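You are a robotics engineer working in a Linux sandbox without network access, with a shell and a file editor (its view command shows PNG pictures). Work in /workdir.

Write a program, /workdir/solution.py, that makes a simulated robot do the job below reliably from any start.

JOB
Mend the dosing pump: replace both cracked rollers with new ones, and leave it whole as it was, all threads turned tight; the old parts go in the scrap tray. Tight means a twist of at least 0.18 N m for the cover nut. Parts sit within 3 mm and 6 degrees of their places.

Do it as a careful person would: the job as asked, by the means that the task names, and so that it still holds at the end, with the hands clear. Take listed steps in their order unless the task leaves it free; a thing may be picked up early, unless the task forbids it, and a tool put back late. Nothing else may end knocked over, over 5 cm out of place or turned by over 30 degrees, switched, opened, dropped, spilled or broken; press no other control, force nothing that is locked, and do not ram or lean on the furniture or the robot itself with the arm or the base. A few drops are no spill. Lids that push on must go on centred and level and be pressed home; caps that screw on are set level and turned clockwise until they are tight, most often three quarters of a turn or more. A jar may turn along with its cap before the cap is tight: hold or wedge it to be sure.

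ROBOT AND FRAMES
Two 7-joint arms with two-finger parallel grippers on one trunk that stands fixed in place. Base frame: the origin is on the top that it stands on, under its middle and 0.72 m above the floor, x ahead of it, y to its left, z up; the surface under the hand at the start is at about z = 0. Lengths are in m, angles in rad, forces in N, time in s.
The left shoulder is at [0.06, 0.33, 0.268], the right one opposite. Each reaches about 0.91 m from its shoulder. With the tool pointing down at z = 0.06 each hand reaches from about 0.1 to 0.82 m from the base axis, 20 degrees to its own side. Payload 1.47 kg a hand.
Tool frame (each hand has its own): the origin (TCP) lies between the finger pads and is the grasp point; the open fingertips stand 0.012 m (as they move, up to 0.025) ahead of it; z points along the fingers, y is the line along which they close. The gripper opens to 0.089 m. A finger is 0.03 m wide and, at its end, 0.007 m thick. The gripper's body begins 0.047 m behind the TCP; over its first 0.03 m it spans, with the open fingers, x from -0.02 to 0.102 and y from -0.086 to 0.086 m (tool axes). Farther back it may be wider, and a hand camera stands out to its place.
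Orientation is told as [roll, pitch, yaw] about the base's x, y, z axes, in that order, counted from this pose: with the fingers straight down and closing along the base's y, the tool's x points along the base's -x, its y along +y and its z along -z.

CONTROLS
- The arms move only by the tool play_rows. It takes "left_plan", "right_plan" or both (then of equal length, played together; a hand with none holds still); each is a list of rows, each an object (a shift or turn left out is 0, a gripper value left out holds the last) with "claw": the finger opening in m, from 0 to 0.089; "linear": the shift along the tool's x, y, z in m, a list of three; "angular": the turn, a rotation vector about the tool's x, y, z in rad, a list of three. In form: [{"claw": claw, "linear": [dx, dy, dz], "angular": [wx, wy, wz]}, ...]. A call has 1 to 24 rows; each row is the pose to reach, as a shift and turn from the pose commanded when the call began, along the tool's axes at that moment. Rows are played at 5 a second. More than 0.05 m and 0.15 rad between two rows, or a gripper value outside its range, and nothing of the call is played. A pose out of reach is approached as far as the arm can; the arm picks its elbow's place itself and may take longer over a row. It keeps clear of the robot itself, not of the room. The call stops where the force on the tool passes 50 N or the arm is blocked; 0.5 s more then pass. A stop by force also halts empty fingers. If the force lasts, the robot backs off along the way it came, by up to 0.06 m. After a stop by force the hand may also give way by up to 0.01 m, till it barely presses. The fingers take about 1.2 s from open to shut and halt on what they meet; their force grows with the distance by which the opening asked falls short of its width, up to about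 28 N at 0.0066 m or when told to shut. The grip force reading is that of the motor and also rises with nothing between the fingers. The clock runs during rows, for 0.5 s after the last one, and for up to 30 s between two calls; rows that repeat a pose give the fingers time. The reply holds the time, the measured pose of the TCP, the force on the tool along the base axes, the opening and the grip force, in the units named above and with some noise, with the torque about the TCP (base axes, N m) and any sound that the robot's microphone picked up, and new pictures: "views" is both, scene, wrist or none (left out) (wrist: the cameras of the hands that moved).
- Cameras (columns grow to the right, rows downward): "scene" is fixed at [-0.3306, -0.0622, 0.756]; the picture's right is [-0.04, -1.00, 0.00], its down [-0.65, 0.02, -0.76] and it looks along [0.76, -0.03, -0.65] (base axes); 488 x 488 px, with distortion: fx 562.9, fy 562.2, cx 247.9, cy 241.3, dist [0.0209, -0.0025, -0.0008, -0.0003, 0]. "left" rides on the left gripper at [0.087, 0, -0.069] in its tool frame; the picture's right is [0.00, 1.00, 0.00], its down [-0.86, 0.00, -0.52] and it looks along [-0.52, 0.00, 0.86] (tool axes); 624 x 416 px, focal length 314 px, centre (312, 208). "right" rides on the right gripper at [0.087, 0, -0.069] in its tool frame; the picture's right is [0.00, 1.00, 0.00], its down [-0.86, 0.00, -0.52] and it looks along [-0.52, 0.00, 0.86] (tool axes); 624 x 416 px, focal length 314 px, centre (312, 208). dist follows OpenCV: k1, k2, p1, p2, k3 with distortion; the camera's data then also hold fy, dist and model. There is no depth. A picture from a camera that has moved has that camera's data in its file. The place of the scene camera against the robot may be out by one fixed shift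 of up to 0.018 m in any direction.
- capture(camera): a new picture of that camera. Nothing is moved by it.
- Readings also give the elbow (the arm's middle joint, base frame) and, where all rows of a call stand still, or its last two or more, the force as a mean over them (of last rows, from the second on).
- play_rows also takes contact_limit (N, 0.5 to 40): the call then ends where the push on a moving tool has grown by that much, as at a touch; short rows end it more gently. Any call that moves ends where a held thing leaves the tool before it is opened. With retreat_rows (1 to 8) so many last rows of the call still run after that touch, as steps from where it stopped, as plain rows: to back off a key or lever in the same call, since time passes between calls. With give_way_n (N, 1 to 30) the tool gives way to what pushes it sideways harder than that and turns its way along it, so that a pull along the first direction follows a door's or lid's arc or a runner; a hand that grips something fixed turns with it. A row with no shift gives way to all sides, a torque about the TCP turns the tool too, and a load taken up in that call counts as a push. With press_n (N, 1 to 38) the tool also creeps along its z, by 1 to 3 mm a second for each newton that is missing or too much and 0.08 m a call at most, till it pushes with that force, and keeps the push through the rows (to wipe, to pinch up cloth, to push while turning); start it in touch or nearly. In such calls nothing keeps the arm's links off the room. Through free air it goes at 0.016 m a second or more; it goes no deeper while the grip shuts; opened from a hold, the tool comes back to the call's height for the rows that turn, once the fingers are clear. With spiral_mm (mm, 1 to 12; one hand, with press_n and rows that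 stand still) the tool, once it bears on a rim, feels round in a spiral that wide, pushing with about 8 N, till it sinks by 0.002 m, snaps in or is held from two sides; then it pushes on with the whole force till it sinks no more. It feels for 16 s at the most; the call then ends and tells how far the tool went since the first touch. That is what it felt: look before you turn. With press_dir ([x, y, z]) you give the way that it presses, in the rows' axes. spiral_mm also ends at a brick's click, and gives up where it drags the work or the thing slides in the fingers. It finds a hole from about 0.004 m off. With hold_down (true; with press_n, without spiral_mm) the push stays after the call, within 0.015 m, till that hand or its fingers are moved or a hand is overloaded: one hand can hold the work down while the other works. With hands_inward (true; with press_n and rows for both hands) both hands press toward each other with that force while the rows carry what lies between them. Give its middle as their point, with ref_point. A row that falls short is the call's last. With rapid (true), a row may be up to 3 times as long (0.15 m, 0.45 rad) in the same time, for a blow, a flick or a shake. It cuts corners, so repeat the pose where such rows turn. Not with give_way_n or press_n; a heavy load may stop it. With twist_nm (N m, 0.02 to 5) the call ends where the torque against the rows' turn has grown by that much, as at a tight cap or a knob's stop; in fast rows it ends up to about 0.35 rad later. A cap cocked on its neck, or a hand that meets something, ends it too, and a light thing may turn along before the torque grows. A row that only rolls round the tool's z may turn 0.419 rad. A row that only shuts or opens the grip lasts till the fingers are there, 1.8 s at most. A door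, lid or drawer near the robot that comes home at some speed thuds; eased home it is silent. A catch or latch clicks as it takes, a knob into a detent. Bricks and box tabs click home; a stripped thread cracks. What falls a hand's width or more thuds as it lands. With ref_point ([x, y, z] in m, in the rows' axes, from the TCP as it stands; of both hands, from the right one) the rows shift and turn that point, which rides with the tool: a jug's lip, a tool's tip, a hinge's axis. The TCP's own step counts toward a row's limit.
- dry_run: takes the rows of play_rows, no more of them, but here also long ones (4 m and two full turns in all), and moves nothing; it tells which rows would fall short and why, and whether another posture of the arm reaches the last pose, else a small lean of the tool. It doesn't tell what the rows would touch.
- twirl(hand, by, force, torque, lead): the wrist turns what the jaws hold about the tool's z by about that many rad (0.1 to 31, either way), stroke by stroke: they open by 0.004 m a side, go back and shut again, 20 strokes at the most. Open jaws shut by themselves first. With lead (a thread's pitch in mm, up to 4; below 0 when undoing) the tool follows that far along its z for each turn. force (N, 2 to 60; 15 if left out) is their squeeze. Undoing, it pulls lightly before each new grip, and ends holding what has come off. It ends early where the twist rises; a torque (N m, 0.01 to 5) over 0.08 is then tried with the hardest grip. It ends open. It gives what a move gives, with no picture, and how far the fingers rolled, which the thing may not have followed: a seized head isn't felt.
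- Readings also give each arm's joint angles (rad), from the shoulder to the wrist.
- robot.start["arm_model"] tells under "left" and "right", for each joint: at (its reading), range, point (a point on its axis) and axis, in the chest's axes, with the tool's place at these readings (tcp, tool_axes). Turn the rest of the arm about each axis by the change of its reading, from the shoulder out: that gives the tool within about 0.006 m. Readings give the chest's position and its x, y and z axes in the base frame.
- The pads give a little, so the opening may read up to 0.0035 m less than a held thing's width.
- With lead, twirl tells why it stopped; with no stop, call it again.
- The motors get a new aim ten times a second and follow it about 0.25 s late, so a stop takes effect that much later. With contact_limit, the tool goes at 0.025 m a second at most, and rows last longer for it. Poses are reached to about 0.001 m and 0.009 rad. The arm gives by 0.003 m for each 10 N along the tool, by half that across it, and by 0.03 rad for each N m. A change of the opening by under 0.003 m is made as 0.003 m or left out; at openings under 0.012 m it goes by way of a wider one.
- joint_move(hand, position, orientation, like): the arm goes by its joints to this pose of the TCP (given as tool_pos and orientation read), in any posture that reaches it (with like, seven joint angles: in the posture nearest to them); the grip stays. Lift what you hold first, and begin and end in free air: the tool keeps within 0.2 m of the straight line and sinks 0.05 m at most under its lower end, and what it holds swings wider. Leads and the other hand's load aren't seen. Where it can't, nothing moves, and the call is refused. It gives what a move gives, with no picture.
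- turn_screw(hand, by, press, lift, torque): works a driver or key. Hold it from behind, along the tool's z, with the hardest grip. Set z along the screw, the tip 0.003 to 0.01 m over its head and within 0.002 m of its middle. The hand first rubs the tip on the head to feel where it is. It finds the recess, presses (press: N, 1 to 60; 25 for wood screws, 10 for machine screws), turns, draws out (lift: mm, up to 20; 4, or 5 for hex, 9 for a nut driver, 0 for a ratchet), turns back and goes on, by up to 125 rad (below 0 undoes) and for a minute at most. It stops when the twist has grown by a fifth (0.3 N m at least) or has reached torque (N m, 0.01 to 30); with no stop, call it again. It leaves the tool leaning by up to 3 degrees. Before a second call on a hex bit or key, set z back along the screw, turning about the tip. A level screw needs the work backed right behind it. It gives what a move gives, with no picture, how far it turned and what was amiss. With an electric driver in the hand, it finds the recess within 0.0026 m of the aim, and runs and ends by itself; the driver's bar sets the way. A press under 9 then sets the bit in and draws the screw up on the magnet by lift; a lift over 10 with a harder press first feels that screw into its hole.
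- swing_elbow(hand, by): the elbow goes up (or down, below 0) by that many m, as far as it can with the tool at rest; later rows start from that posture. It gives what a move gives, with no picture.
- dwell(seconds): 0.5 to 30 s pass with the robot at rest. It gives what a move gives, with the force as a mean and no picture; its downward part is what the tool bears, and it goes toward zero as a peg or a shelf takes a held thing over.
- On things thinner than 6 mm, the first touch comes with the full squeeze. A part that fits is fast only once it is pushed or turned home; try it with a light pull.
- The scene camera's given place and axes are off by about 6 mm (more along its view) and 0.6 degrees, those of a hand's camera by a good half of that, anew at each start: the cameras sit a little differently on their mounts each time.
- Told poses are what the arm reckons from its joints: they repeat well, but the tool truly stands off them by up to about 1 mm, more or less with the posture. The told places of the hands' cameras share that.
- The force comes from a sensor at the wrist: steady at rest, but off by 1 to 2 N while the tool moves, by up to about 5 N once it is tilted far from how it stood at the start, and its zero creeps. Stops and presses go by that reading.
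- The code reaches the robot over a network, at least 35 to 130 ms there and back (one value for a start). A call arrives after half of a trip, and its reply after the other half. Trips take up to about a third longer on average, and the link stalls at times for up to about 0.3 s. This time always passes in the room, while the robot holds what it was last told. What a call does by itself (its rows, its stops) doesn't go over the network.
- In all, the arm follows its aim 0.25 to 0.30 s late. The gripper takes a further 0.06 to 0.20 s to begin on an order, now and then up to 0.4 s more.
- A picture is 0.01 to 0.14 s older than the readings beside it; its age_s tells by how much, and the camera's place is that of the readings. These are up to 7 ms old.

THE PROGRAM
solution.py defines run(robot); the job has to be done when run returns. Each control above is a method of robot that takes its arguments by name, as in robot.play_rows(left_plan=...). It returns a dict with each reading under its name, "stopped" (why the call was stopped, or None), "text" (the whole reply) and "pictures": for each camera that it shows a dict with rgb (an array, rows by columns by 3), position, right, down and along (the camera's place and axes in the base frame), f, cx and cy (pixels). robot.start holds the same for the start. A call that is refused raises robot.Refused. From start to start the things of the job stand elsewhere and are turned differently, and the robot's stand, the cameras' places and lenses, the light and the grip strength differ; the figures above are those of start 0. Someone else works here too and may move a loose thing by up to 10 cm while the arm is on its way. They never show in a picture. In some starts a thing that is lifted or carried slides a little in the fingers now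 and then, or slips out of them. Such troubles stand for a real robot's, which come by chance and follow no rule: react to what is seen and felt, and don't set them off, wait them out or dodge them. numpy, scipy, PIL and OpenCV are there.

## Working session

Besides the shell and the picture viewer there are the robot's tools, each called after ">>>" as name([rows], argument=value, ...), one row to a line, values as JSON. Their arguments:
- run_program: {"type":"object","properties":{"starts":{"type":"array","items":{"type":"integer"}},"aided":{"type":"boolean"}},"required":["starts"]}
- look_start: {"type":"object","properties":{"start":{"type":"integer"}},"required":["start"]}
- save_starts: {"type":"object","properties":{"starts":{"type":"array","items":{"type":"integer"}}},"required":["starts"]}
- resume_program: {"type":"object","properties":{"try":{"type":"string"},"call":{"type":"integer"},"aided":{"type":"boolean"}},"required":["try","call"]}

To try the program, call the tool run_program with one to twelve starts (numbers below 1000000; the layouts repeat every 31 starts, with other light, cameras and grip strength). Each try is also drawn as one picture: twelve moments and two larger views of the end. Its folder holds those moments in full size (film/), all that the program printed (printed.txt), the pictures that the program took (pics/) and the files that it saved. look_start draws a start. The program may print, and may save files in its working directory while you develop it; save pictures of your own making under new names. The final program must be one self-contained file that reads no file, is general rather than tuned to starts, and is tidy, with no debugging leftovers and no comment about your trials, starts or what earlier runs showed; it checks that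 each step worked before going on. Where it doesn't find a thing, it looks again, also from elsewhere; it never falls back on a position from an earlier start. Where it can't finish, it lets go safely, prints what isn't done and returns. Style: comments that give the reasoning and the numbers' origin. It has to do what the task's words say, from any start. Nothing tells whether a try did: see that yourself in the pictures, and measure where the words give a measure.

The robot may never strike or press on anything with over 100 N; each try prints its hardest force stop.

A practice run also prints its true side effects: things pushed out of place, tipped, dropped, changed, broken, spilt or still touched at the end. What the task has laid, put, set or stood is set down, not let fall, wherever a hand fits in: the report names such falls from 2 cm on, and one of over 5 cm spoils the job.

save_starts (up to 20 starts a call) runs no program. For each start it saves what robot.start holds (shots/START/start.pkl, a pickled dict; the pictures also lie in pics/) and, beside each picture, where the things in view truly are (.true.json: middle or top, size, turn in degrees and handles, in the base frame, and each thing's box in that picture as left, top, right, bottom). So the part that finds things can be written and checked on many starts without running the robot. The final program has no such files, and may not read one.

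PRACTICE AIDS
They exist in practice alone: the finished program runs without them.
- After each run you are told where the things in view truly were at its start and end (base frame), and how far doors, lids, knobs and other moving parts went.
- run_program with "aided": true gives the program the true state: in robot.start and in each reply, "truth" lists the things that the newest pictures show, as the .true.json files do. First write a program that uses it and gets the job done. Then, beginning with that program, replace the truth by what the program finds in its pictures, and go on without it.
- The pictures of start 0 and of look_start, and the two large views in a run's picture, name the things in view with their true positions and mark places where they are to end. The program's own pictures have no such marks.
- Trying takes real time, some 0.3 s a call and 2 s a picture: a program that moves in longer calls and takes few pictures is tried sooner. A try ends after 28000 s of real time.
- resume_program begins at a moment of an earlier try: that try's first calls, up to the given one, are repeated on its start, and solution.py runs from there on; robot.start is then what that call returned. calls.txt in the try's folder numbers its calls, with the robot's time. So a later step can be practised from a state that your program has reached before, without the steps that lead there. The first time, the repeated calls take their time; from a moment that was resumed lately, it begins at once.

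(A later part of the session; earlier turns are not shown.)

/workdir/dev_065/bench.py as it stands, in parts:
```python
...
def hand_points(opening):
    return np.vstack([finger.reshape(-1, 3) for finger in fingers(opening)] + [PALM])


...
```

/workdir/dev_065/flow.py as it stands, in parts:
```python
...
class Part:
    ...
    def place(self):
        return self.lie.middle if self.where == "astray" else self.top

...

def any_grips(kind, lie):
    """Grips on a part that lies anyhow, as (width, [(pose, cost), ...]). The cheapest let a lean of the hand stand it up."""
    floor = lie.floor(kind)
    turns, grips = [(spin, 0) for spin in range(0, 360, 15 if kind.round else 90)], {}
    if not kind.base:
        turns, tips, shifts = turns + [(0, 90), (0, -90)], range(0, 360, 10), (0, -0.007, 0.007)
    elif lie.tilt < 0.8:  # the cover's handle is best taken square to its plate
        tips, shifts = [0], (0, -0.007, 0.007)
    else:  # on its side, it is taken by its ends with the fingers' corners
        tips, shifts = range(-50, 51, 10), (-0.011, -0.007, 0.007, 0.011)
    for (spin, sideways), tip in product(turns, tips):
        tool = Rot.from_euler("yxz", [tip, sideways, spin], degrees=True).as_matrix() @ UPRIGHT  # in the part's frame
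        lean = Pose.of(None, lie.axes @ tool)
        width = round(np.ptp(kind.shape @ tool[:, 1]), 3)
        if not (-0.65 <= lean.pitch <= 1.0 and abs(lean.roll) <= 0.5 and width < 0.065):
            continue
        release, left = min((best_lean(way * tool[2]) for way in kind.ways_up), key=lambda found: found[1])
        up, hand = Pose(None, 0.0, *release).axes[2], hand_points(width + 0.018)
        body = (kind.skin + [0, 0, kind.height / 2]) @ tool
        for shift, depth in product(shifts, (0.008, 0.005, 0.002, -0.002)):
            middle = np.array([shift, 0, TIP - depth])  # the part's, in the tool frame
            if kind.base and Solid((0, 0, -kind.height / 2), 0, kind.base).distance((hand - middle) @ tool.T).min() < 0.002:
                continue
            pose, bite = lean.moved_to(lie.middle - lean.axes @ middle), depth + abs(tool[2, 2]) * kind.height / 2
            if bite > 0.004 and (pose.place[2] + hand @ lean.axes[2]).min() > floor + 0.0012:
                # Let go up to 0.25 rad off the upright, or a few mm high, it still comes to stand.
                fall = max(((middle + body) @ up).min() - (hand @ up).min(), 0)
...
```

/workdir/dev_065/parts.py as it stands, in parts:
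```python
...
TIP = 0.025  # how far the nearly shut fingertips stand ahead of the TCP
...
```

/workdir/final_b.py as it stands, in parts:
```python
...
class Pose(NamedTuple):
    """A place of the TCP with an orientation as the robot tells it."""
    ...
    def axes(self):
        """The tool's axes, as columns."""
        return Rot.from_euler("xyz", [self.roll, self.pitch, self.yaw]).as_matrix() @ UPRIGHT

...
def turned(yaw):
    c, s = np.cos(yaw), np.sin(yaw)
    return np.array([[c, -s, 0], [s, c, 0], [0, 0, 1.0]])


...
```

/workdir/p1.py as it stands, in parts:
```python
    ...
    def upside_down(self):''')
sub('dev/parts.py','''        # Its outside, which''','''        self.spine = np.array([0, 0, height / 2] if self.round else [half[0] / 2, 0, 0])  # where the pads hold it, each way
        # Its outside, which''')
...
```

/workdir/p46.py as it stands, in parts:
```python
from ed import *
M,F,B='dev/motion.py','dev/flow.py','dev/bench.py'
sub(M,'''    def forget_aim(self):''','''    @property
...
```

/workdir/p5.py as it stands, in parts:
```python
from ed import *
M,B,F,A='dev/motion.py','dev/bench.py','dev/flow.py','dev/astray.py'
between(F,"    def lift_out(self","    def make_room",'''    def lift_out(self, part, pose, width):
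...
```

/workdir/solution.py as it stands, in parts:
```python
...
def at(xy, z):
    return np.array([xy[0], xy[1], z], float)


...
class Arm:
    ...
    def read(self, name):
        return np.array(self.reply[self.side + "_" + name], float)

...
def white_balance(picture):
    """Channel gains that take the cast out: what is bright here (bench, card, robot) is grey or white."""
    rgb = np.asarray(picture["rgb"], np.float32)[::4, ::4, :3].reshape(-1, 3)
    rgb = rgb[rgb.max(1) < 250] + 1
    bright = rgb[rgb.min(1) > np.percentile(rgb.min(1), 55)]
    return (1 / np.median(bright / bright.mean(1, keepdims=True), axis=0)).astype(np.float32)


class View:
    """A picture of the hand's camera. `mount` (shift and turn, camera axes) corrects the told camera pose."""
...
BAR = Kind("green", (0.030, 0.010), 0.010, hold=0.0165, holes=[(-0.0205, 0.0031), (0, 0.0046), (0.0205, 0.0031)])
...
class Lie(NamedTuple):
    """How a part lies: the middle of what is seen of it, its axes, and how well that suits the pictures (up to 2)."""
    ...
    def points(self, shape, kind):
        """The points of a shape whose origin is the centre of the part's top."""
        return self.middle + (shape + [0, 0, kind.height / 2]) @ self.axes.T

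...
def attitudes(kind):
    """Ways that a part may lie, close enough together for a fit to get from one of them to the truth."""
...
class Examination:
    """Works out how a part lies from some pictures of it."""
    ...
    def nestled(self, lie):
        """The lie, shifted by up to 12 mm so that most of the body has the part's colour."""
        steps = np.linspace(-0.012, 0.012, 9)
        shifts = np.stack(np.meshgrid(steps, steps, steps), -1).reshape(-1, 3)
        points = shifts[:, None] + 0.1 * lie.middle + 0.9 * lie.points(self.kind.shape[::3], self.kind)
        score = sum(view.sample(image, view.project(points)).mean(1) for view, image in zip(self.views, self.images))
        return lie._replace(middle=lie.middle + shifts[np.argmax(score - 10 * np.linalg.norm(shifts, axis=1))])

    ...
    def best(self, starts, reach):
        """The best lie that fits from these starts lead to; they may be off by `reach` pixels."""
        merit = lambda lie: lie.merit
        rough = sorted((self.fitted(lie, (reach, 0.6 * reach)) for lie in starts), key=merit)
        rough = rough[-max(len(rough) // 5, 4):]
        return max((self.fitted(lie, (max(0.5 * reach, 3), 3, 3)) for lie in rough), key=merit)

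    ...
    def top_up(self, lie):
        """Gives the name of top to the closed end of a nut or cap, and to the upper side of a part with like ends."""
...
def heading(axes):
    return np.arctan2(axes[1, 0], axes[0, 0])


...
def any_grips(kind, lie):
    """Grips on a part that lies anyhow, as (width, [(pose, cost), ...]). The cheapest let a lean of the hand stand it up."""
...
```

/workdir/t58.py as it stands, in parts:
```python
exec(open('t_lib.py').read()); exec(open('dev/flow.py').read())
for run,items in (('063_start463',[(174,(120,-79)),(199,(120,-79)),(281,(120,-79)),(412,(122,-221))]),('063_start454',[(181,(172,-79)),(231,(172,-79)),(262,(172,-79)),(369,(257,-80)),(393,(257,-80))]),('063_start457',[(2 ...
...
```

View /workdir/v/a.png

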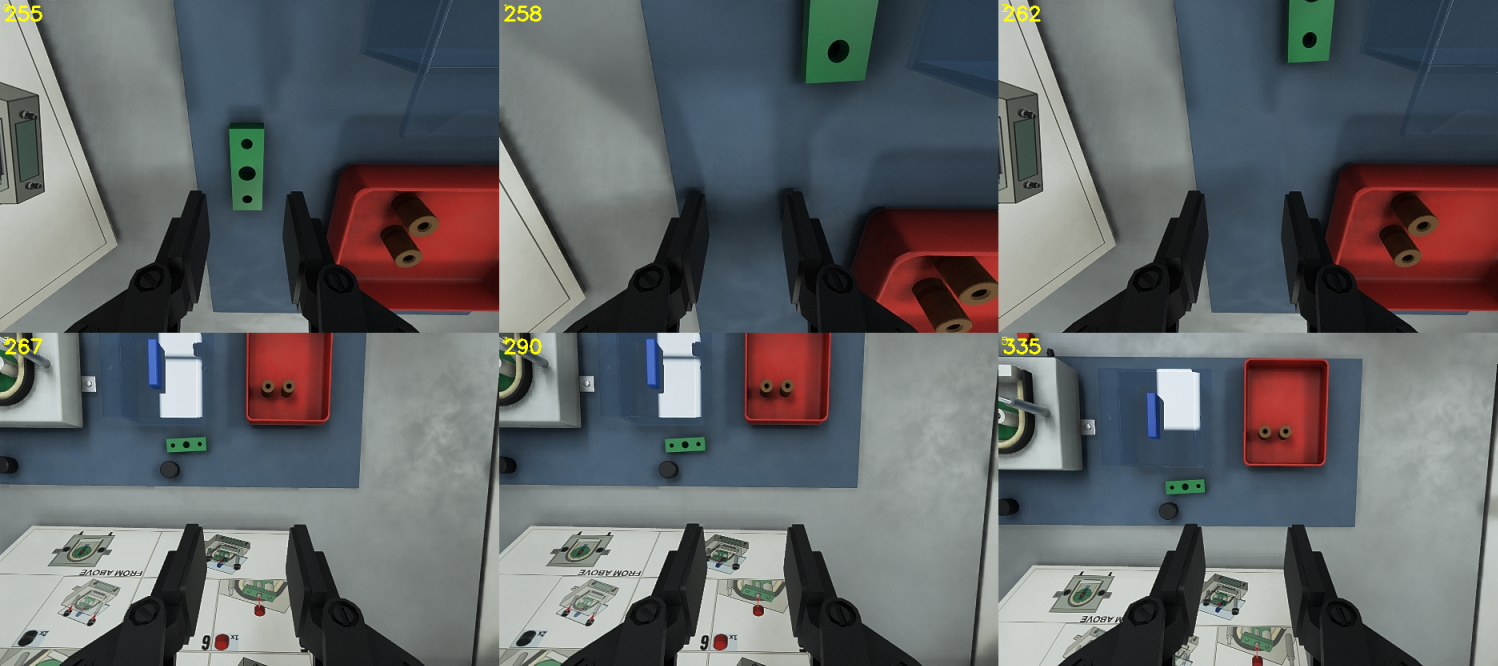

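```bash
cd /workdir; sed -n 378,394p solution.py; sed -n 528,568p solution.py; sed -n 1005,1020p solution.py; sed -n 2125,2148p solution.py; cat > t62.py <<'E'
import json,cv2,numpy as np,inspect
exec(open('solution.py').read())
def V(n):
    d=json.load(open(f'runs/066_start489/pics/{n:03d}_left.json')); d['rgb']=cv2.imread(f'runs/066_start489/pics/{n:03d}_left.png')[...,::-1].copy()
    return d
print(inspect.signature(View.__init__))
p0=V(0)
for trio in [(270,273,276),(300,303,306),(324,328,331),(363,366,369)]:
    try: views=[View(V(n),np.zeros(6),white_balance(p0)) for n in trio]
    except Exception as e:
        print(e); views=[View(V(n),white_balance(p0),np.zeros(6)) for n in trio]
    ex=Examination(views,BAR)
    starts=[ex.nestled(Lie(np.array([0.363,0.09,0.004]),a)) for a in attitudes(BAR)]
    lie=ex.top_up(ex.best(starts,12))
    print(trio,lie.middle.round(4),round(lie.tilt,3),round(heading(lie.axes),3),round(lie.merit,2),lie.points(BAR.skin,BAR)[:,2].min().round(4))
    for w,ch in any_grips(BAR,lie._replace(middle=at(lie.middle,0.004))):
        print('  ',w,len(ch),round(min(c for _,c in ch),4))
E
timeout 60 python t62.py
```

```text
class View:
    """A picture of the hand's camera. `mount` (shift and turn, camera axes) corrects the told camera pose."""

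    def __init__(self, picture, gains, mount, fingers=()):
        self.rgb = np.asarray(picture["rgb"], np.float32)[..., :3] * gains
        self.soft, self.light = blurred(self.rgb, 0.7), self.rgb.mean(2)
        self.told_place = np.array(picture["position"], float)
        self.told_axes = Rot.from_matrix(np.column_stack([picture[k] for k in ("right", "down", "along")])).as_matrix()
        self.focal = float(picture["f"])
        self.centre = np.array([picture["cx"], picture["cy"]], float)
        self.set_mount(mount)
        self.open = ~self.covered(fingers, 4)

    def set_mount(self, mount):
        self.place = self.told_place + self.told_axes @ mount[:3]
        self.axes = self.told_axes @ Rot.from_rotvec(mount[3:]).as_matrix()

    body under it, and the half width of its foot; holes: their places along its length, and radii;
    blind: whether it has a hole in its underside alone. The sizes are those of this pump model, in m.
    """

    def __init__(self, colour, half, height, hold=0.0, base=None, holes=(), blind=False):
        self.colour, self.height, self.hold, self.base, self.blind = colour, height, hold, base, blind
        self.ways_up = (1,) if blind or base else (1, -1)
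        self.round = np.isscalar(half)
        self.half = np.broadcast_to(half, 2).astype(float)
        self.width = 2 * self.half[1]
        self.tall = height + (base[2] if base else 0)
        self.radius = half if self.round else float(np.hypot(*(base or half)[:2]))
        self.shape = cylinder(half, height) if self.round else block(*half, height)
        self.spine = np.array([0, 0, height / 2] if self.round else [half[0] / 2, 0, 0])  # where the pads hold it, each way
        # Its outside, which must not hit anything on the way.
        x, y = (base or self.half)[:2]
        top, foot = (-height, base[3]) if base else (0, y)
        self.skin = skin([(-self.tall, -x, x, -foot, foot), (top, -x, x, -y, y)], 9, self.round).reshape(-1, 3)
        self.outlines = [(self.shape, colour)]
        # A handle looks much the same on its side; the clear 3 mm plate under it does not, so that counts double.
        self.silhouettes = [self.shape] + 2 * [block(x, y, 0.003, 0) - [0, 0, height]] * bool(base)
        self.face = [(circle(half, 0) if self.round else block(*half, 0, 0), None)]
        self.face += [(circle(radius, 0) + [along, 0, 0], "dark") for along, radius in holes]
        if holes:  # a white side has the grey of the bench, a green one lies in shadow; top and holes always stand out
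            self.outlines = [(circle(half, 0) if self.round else block(*half, 0, 0), colour)]
            self.outlines += [(circle(radius, 0) + [along, 0, 0], "not " + colour) for along, radius in holes]


# Each hold leaves the fingertips 1 to 3 mm over what lies under the part or, for a roller, beside it.
NUT = Kind("dark", 0.013, 0.018, hold=0.010, blind=True)
COVER = Kind("blue", (0.0275, 0.006), 0.016, hold=0.012, base=(0.063, 0.074, 0.058, 0.052))
CAP = Kind("red", 0.009, 0.013, hold=0.014, blind=True)
BAR = Kind("green", (0.030, 0.010), 0.010, hold=0.0165, holes=[(-0.0205, 0.0031), (0, 0.0046), (0.0205, 0.0031)])
OLD_ROLLER = Kind("brown", 0.009, 0.024, hold=0.0125)
NEW_ROLLER = Kind("white", 0.009, 0.024, hold=0.0125, holes=[(0, 0.0038)])
TRAY = Kind("red", (0.075, 0.060), 0.030)


class Sighting:
    """Where a thing was seen; share is the part of its outline that lay on an edge of the picture."""

    def stand(self, top, yaw):
        if not self.kind.round:  # its ends look alike; it has turned the lesser way
            self.yaw += wrap(2 * (yaw - self.yaw)) / 2
        self.top, self.where = top, "bench"

    @property
    def place(self):
        return self.lie.middle if self.where == "astray" else self.top

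    def lose(self):
        """Neither camera nor fingers have found it where it was thought to be."""
        if self.where == "astray":
            self.in_vain.append(self.lie.middle)
        self.where, self.missed = "lost", True

    def note_grip(self, pose, width):
    def fit(self, part):
        """Brings a part into its seat. One that lay askew is first stood on the bench and gripped anew from above."""
        for _ in range(14):
            if part.where == "hand" and part.true_grip:
                part.true_grip = False  # if this fails, the next try begins with a new grip
                self.put_in(part)
                return self.tighten(part) if part.kind is NUT else None
            self.advance(part)
        raise Failure("the %s cannot be gripped from above" % part.name)

    def attempt(self, step, *arguments):
        """Does a step, and again from the state that it was left in if it fails."""
        mishaps = (Failure, self.robot.Refused, ValueError, cv2.error)  # the last two: a fit with nothing to fit to
        for left in range(6, -1, -1):
            try:
                return step(*arguments)
            except mishaps as why:
                if not left:
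                    raise
                print("Trying again:", why)
                if isinstance(why, Blocked):
                    with suppress(*mishaps):
                        self.review()

(self, picture, gains, mount, fingers=())
operands could not be broadcast together with shapes (416,624,3) (6,) 
(270, 273, 276) [0.3634 0.09   0.0032] 0.028 1.623 1.31 -0.0027
   0.02 10 -0.014
   0.06 10 -0.002
operands could not be broadcast together with shapes (416,624,3) (6,) 
(300, 303, 306) [0.3637 0.0906 0.0028] 0.038 1.623 1.33 -0.0033
   0.02 12 -0.014
   0.06 10 -0.002
operands could not be broadcast together with shapes (416,624,3) (6,) 
(324, 328, 331) [0.3634 0.0907 0.0026] 0.032 1.628 1.29 -0.0034
   0.02 12 -0.014
   0.06 10 -0.002
operands could not be broadcast together with shapes (416,624,3) (6,) 
(363, 366, 369) [0.3636 0.0907 0.0027] 0.03 1.63 1.3 -0.0032
   0.02 12 -0.014
   0.06 10 -0.002
```

```bash
cd /workdir; grep -n "TIP" solution.py; sed -n 868,887p solution.py; sed -n 1133,1144p solution.py; sed -n 1173,1196p solution.py; sed -n 1018,1036p solution.py; sed -n 1891,1938p solution.py; sed -n 272,279p solution.py
```

```text
519:TIP = 0.025  # how far the nearly shut fingertips stand ahead of the TCP
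862:FINGER = skin([(TIP, -0.015, 0.015, 0, 0.008), (0.008, -0.015, 0.015, 0, 0.012), (-0.008, -0.016, 0.016, 0, 0.018),
977:OVER_LOOSE = COVER.tall + MAT + TIP + 0.01  # from this height of the TCP up, the fingers pass over every loose thing
1070:    depth = min(TIP - kind.hold, kind.tall - 0.015 * abs(np.sin(pitch)) - 0.0015)
1073:    return Pose(top + at(shift * unit(yaw), -depth), yaw, pitch).backed(TIP)
1096:            middle = np.array([shift, 0, TIP - depth])  # the part's, in the tool frame
1190:        overlap = np.minimum(TIP - local[..., 2], 0.015 - np.abs(local[..., 0])).max(1)
1265:        clear = max([OVER_LOOSE] + [part.place[2] + part.kind.radius + TIP for part in self.parts if part.where == "astray"])
          (-0.13, 0.036, 0.112, -0.016, 0.016)], 5),
    skin([(-0.081, -0.059, -0.03, -0.019, 0.019), (-0.16, -0.059, -0.03, -0.019, 0.019)], 4))])


def fingers(opening):
    return [(FINGER + [0, opening / 2, 0]) * [1, side, 1] for side in (-1, 1)]


def finger_bodies(opening):
    """What the hand's camera sees of the fingers, as convex pieces in the tool frame."""
    return [rings[k:k + 2].reshape(-1, 3) for rings in fingers(opening) for k in range(len(rings) - 1)
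            if rings[k, 0, 2] > -0.05]


def hand_points(opening):
    return np.vstack([finger.reshape(-1, 3) for finger in fingers(opening)] + [PALM])


class Solid:
    """An upright block with rounded corners that reaches from the bench up to `top`."""
    def outside(self, opening):
        """Points on the hand and on its load, in the tool frame."""
        return np.vstack([hand_points(opening)] + ([self.held.held_points()] if self.held else []))

    def room(self, poses, outside, skip=None):
        """For each pose: how far, up to 4 cm, these points of the tool stay from known things, unknown things and the trunk."""
        points = np.array([pose.place + outside @ pose.axes.T for pose in poses])
        lowest = points[..., 2].min(0)
        return [np.min([thing.distance(points[:, lowest < thing.height + 0.04]).min(1, initial=0.04) for thing in things]
                       + [np.full(len(poses), 0.04)], axis=0)
                for things in (self.solids(skip), [self.map] if self.map else [], self.trunk)]

    def ranked(self, choices, opening, part=None, least=0.0015):
        """Of (pose, cost) pairs at a part the poses that touch nothing: first the roomy, upright and easy to reach."""
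        choices = [(pose, cost) for pose, cost in choices if pose]
        if not choices:
            return []
        poses, costs = zip(*choices)
        (known, unknown, trunk), (possible, score) = self.room(poses, self.outside(opening), part), self.ease(poses)
        score += (np.minimum(known, 0.015) + 0.5 * np.minimum(unknown, 0.035) + 0.3 * np.minimum(trunk, 0.02)
                  + np.minimum(trunk, 0.003))
        possible &= (known > least) & (unknown > -self.map_slack(part)) & (trunk > -0.008)
        return [poses[k] for k in np.argsort(np.array(costs) - score) if possible[k]]

    def margins(self, part, poses, width, opening):
        """For grips on a part that lies anyhow: the least of the room round the hand, the play and the pads' overlap."""
        kind, lie, hand = part.kind, part.lie, hand_points(opening)
        spine = lie.middle + np.linspace(-1, 1, 13)[:, None] * (lie.axes @ kind.spine)
        local = np.array([(spine - pose.place) @ pose.axes for pose in poses])
        overlap = np.minimum(TIP - local[..., 2], 0.015 - np.abs(local[..., 0])).max(1)
        play = (opening - width) / 2 - np.abs(local[..., 1].mean(1))
        over_floor = np.array([pose.place[2] + (hand @ pose.axes[2]).min() for pose in poses]) - lie.floor(kind)
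        known, unknown, trunk = self.room(poses, hand, part)
        least = np.min([overlap, play, known, unknown + self.map_slack(part), over_floor + 0.001, trunk], axis=0)
        return np.where(self.ease(poses)[0], least, -1)

        self.where, self.missed = "lost", True

    def note_grip(self, pose, width):
        """Works out how the part sits in fingers that have closed on it at this pose."""
        kind, axes = self.kind, turned(self.yaw)
        if self.where == "astray":  # of two like ends the top is the one that the hand can better turn upward
            lies = (self.lie, self.lie.upside_down())[:len(kind.ways_up)]
            lie = min(lies, key=lambda lie: best_lean(pose.axes.T @ lie.axes[:, 2])[1])
            self.top, axes = lie.points(np.zeros(3), kind), lie.axes
        self.width, self.offset, self.held_axes = width, pose.axes.T @ (self.top - pose.place), pose.axes.T @ axes
        self.offset[1] = self.held_axes[1, 2] * kind.height / 2  # the jaws centre it
        self.lean = (0.0, 0.0) if kind is OLD_ROLLER else best_lean(self.held_axes[:, 2])[0]  # scrap need not stand
        self.turn = heading(Pose(None, 0.0, *self.lean).axes @ self.held_axes)
        self.true_grip = self.where != "astray" and np.hypot(*self.lean) < 0.1
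        self.where, self.in_vain, self.defeats, self.overturned = "hand", [], 0, axes[2, 2] < np.cos(0.5)

    def held_points(self):
        return self.offset + self.kind.skin @ self.held_axes.T

    def advance(self, part):
        step = self.next_step(part)
        try:
            step(part)
        except NoWay:
            if step != self.seize:
                raise
            self.fetch(part)

    def set_down(self, pose, where):
        """Lowers the held part from over the pose until it stands, and lets go."""
        part = self.held
        # The pose is for the bench itself. On the mat the part stands 3 mm sooner, and it may have slid by 12 mm either way.
        self.lower(pose.moved_to(pose.place - [0, 0, 0.016]), 3, 0.021)
        short = self.arm.pose.place[2] - pose.place[2]
        if not -0.015 < short < 0.018:
            self.felt.append(Solid(at(pose.place, max(short, 0.01)), 0, (0.015, 0.015)))
            self.back_off(0.03)
            raise Blocked("the %s does not come to stand where it should" % part.name)
        self.let_go(where)

    def standing_pose(self, place, yaw):
        """The pose that has the held part as upright as it can be, with it or a finger touching down at that place."""
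        part = self.held
        pose = Pose(place, yaw, *part.lean)
        middle = pose.axes @ (part.offset - part.held_axes[:, 2] * part.kind.tall / 2)
        return pose.moved_to(place - at(middle, (self.outside(self.arm.width) @ pose.axes[2]).min()))

    def set_down_at(self, places, opening, back):
        """Goes to `back` short of the best of these (place, yaw, cost) for the held part, and returns that pose."""
        poses = [(self.standing_pose(place, yaw), cost) for place, yaw, cost in places]
        choices = [(pose, cost + 0.001 * abs(self.arm.wrist_for(pose) - self.arm.wrist)) for pose, cost in poses]
        return self.approach(self.ranked(choices, opening, self.held), back)

    def lay_aside(self, part):
        """Stands the held part on a free spot of the bench."""
        places = [(spot, yaw, 0.05 * cost) for spot, along, cost in self.free_spots(part)
                  for yaw in (np.radians(range(0, 360, 20)) if part.kind.round else along - part.turn + np.array([0, np.pi]))]
        if not places:
            raise Failure("there is no room on the bench for the " + part.name)
        self.set_down(self.set_down_at(places, self.arm.width + 0.016, 0.025), "bench")
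        felt = part.top[2] - part.kind.tall  # the floor's height, if the part has sat in the fingers as was thought
        sure = part.true_grip and -0.002 < felt < MAT + 0.002
        part.floor = MAT * (felt > MAT / 2) if sure else self.map.look_up(self.map.floor, part.top)
        part.top[2] = part.kind.tall + part.floor
        if part.overturned:  # stood up, it may have toppled again or be upside down
            part.where = "lost"

        return None

    def grip(self, width):
        """Sets the opening with the hand at rest."""
        self.send([{"claw": float(np.clip(width, 0, 0.089))}])
        return self.width

    def press(self, force, rows, **options):
```

```bash
cd /workdir; cat > solution.py <<'E'
import numpy as np
def run(robot):
    def show(tag, r):
        print(tag, {k: r[k] for k in ("left_tool_pos", "left_orientation", "left_grip_width", "left_contact_force")}, r.get("stopped"))
    show("start", robot.start)
    w = robot.start["left_grip_width"]
    show("look", robot.play_rows(left_plan=[{"claw": w}], views="wrist"))
    for c in (0.07, 0.064, 0.058, 0.052, 0.04, 0.02, 0.0):
        if c < w - 0.003:
            show("claw %.3f" % c, robot.play_rows(left_plan=[{"claw": c}], views="wrist" if c in (0.058, 0.0) else "none"))
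E
```

```text
(no output)
```

>>> resume_program(try="066_start489", call=269)

```text
start 489: the program ran to its end; ended at 525 s after 8 calls; force stops 0; side effects: dp bar is still touched; picture: runs/067_start489/film.png
truly, at the start (base frame, m): pump tube middle [0.26, -0.15, 0.063], turned -90.0 degrees; roller middle [0.146, 0.014, 0.012], turned -93.0 degrees; roller middle [0.092, -0.183, 0.012], turned 39.0 degrees; rotor bar middle [0.272, -0.15, 0.082], turned -90.0 degrees; pump cover middle [0.262, -0.15, 0.088], turned -90.0 degrees; rotor cap middle [0.272, -0.15, 0.094], turned -90.0 degrees; cover nut middle [0.262, -0.088, 0.118], turned -90.0 degrees; cover nut middle [0.262, -0.212, 0.118], turned -90.0 degrees; cracked roller middle [0.272, -0.171, 0.065], turned -90.0 degrees; scrap top [0.255, 0.24, 0.007], turned -90.0 degrees; leaflet middle [0.59, 0.048, 0.133], turned -91.0 degrees; scrap screen middle [0.348, -0.442, 0.017], turned 1.0 degrees; scrap tray middle [0.255, 0.24, 0.018], turned -90.0 degrees
truly, at the end (base frame, m): pump tube middle [0.26, -0.15, 0.063], turned -90.0 degrees; rotor bar middle [0.363, 0.09, 0.008], turned -86.0 degrees; pump cover middle [0.27, 0.064, 0.04], turned -90.0 degrees; rotor cap middle [0.14, -0.146, 0.007], turned -160.0 degrees; cover nut middle [0.396, -0.191, 0.012], turned 131.0 degrees; cover nut middle [0.4, 0.064, 0.012], turned 147.0 degrees; cracked roller middle [0.28, 0.241, 0.019], turned -15.0 degrees; cracked roller middle [0.281, 0.211, 0.019], turned -89.0 degrees; scrap top [0.255, 0.24, 0.007], turned -90.0 degrees; scrap tray middle [0.255, 0.24, 0.018], turned -90.0 degrees; leaflet middle [0.59, 0.048, 0.133], turned -91.0 degrees; scrap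 screen middle [0.35, -0.603, 0.017], turned -1.0 degrees; rinse arm middle [0.257, -0.565, 0.014], turned -90.0 degrees; wash arm middle [0.193, -0.56, 0.016], turned -90.0 degrees; scrap screen middle [0.348, -0.442, 0.017], turned 1.0 degrees
start {'left_tool_pos': [0.3628, 0.0898, 0.032], 'left_orientation': [-0.007, 0.012, -3.088], 'left_grip_width': 0.0775, 'left_contact_force': [-0.6, 0.5, 0.3]} None
look {'left_tool_pos': [0.3628, 0.0896, 0.0323], 'left_orientation': [-0.005, 0.014, -3.088], 'left_grip_width': 0.0775, 'left_contact_force': [-0.5, 0.5, 0.6]} None
claw 0.070 {'left_tool_pos': [0.3628, 0.0896, 0.0322], 'left_orientation': [-0.005, 0.014, -3.088], 'left_grip_width': 0.0696, 'left_contact_force': [-0.4, 0.5, 0.7]} None
claw 0.064 {'left_tool_pos': [0.3628, 0.0896, 0.0322], 'left_orientation': [-0.005, 0.014, -3.088], 'left_grip_width': 0.0636, 'left_contact_force': [-0.3, 0.5, 0.5]} None
claw 0.058 {'left_tool_pos': [0.363, 0.09, 0.0335], 'left_orientation': [-0.007, 0.012, -3.088], 'left_grip_width': 0.058, 'left_contact_force': [-0.9, 1.8, 3.7]} None
claw 0.052 {'left_tool_pos': [0.3638, 0.0882, 0.0352], 'left_orientation': [-0.005, 0.012, -3.09], 'left_grip_width': 0.0504, 'left_contact_force': [-1.8, -0.6, 5.8]} None
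claw 0.040 {'left_tool_pos': [0.3638, 0.0887, 0.0362], 'left_orientation': [-0.002, 0.014, -3.09], 'left_grip_width': 0.0404, 'left_contact_force': [-1.5, 1.1, 9.5]} None
claw 0.020 {'left_tool_pos': [0.3633, 0.0882, 0.0375], 'left_orientation': [-0.002, 0.014, -3.091], 'left_grip_width': 0.014, 'left_contact_force': [-1.3, 0.1, 11.2]} None
claw 0.000 {'left_tool_pos': [0.3634, 0.0886, 0.0369], 'left_orientation': [0.0, 0.014, -3.091], 'left_grip_width': 0.0, 'left_contact_force': [-0.4, 1.2, 11.2]} None
```

```bash
cd /workdir; cp final_b.py solution.py; ls -td runs/* | head -2; cat $(ls -td runs/* | head -1)/printed.txt; ls $(ls -td runs/* | head -1)/pics | tail
```

```text
runs/067_start489
runs/066_start486
start {'left_tool_pos': [0.3628, 0.0898, 0.032], 'left_orientation': [-0.007, 0.012, -3.088], 'left_grip_width': 0.0775, 'left_contact_force': [-0.6, 0.5, 0.3]} None
look {'left_tool_pos': [0.3628, 0.0896, 0.0323], 'left_orientation': [-0.005, 0.014, -3.088], 'left_grip_width': 0.0775, 'left_contact_force': [-0.5, 0.5, 0.6]} None
claw 0.070 {'left_tool_pos': [0.3628, 0.0896, 0.0322], 'left_orientation': [-0.005, 0.014, -3.088], 'left_grip_width': 0.0696, 'left_contact_force': [-0.4, 0.5, 0.7]} None
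claw 0.064 {'left_tool_pos': [0.3628, 0.0896, 0.0322], 'left_orientation': [-0.005, 0.014, -3.088], 'left_grip_width': 0.0636, 'left_contact_force': [-0.3, 0.5, 0.5]} None
claw 0.058 {'left_tool_pos': [0.363, 0.09, 0.0335], 'left_orientation': [-0.007, 0.012, -3.088], 'left_grip_width': 0.058, 'left_contact_force': [-0.9, 1.8, 3.7]} None
claw 0.052 {'left_tool_pos': [0.3638, 0.0882, 0.0352], 'left_orientation': [-0.005, 0.012, -3.09], 'left_grip_width': 0.0504, 'left_contact_force': [-1.8, -0.6, 5.8]} None
claw 0.040 {'left_tool_pos': [0.3638, 0.0887, 0.0362], 'left_orientation': [-0.002, 0.014, -3.09], 'left_grip_width': 0.0404, 'left_contact_force': [-1.5, 1.1, 9.5]} None
claw 0.020 {'left_tool_pos': [0.3633, 0.0882, 0.0375], 'left_orientation': [-0.002, 0.014, -3.091], 'left_grip_width': 0.014, 'left_contact_force': [-1.3, 0.1, 11.2]} None
claw 0.000 {'left_tool_pos': [0.3634, 0.0886, 0.0369], 'left_orientation': [0.0, 0.014, -3.091], 'left_grip_width': 0.0, 'left_contact_force': [-0.4, 1.2, 11.2]} None
314_left.json
314_left.png
317_left.json
317_left.png
321_left.json
321_left.png
```

```bash
cd /workdir; python - <<'E'
s=open('dev/bench.py').read(); f='dev/bench.py'
import glob
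f=[g for g in ['dev/bench.py','dev/astray.py','dev/parts.py','dev/flow.py'] if 'def any_grips' in open(g).read()][0]
s=open(f).read()
a="""        up, hand = Pose(None, 0.0, *release).axes[2], hand_points(width + 0.018)
"""
b="""        # The fingertips swing back as they part, by 13 mm at the full 89 mm: too much for a flat part taken by its ends.
        drawn_back = 0.013 * (width / 0.089) ** 2 if width > 0.04 and not kind.base else 0.0
        up, hand = Pose(None, 0.0, *release).axes[2], hand_points(width + 0.018) - [0, 0, drawn_back]
"""
assert s.count(a)==1; s=s.replace(a,b)
a="middle = np.array([shift, 0, TIP - depth])"; assert s.count(a)==1
s=s.replace(a,"middle = np.array([shift, 0, TIP - drawn_back - depth])")
open(f,'w').write(s)
E
./build.sh clean; diff final_b.py solution.py; sed -n 896,904p solution.py; sed -n 961,975p solution.py; python - <<'E'
exec(open('/workdir/solution.py').read())
for z in (0.005,0.008,0.010):
    for w,ch in any_grips(BAR,Lie(np.array([0.363,0.09,z]),turned(1.62))):
        p=min(ch,key=lambda c:c[1])[0]; print(z,w,len(ch),p.place.round(4))
E
```

```text
2191 solution.py
1093c1093,1095
<         up, hand = Pose(None, 0.0, *release).axes[2], hand_points(width + 0.018)
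---
>         # The fingertips swing back as they part, by 13 mm at the full 89 mm: too much for a flat part taken by its ends.
>         drawn_back = 0.013 * (width / 0.089) ** 2 if width > 0.04 and not kind.base else 0.0
>         up, hand = Pose(None, 0.0, *release).axes[2], hand_points(width + 0.018) - [0, 0, drawn_back]
1096c1098
<             middle = np.array([shift, 0, TIP - depth])  # the part's, in the tool frame
---
>             middle = np.array([shift, 0, TIP - drawn_back - depth])  # the part's, in the tool frame
    def beside(self, points):
        """Level distance of points from its sides; below 0 inside."""
        out = np.abs((points[..., :2] - self.top[:2]) @ turned(self.yaw)[:2, :2]) - self.half + self.rounding
        return np.linalg.norm(np.maximum(out, 0), axis=-1) + np.minimum(out.max(-1), 0) - self.rounding

    def distance(self, points):
        beside, above = self.beside(points), points[..., 2] - self.top[2]
        return np.hypot(np.maximum(beside, 0), np.maximum(above, 0)) + np.minimum(np.maximum(beside, above), 0)

    def look_up(self, image, points):
        index = np.round((np.asarray(points)[..., :2] - self.LOW) / self.CELL).astype(int)
        return image[np.clip(index[..., 1], 0, image.shape[0] - 1), np.clip(index[..., 0], 0, image.shape[1] - 1)]

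    def distance(self, points):
        """Distance from unknown things, taken to rise twice as steeply as they go in (a propped card: 1.4)."""
        slope = (points[..., 2] - 0.02 - 2 * self.look_up(self.in_unknown, points)) / np.sqrt(5)
        return np.maximum(slope, points[..., 2] - self.height)


# ---------------------------------------------------------------- the hand among the things

HOVER = 0.045  # from this far short of a grip the camera sees the part clear of the fingers
LEAD = 0.001  # the pitch of the studs' thread
THREAD = 0.006  # how far a nut screws down from where it first sits on its stud
0.005 0.02 10 [0.363 0.09  0.028]
0.005 0.06 10 [0.363  0.09   0.0221]
0.008 0.02 10 [0.363 0.09  0.031]
0.008 0.06 10 [0.363  0.09   0.0251]
0.01 0.02 10 [0.363 0.09  0.033]
0.01 0.06 10 [0.363  0.09   0.0271]
```

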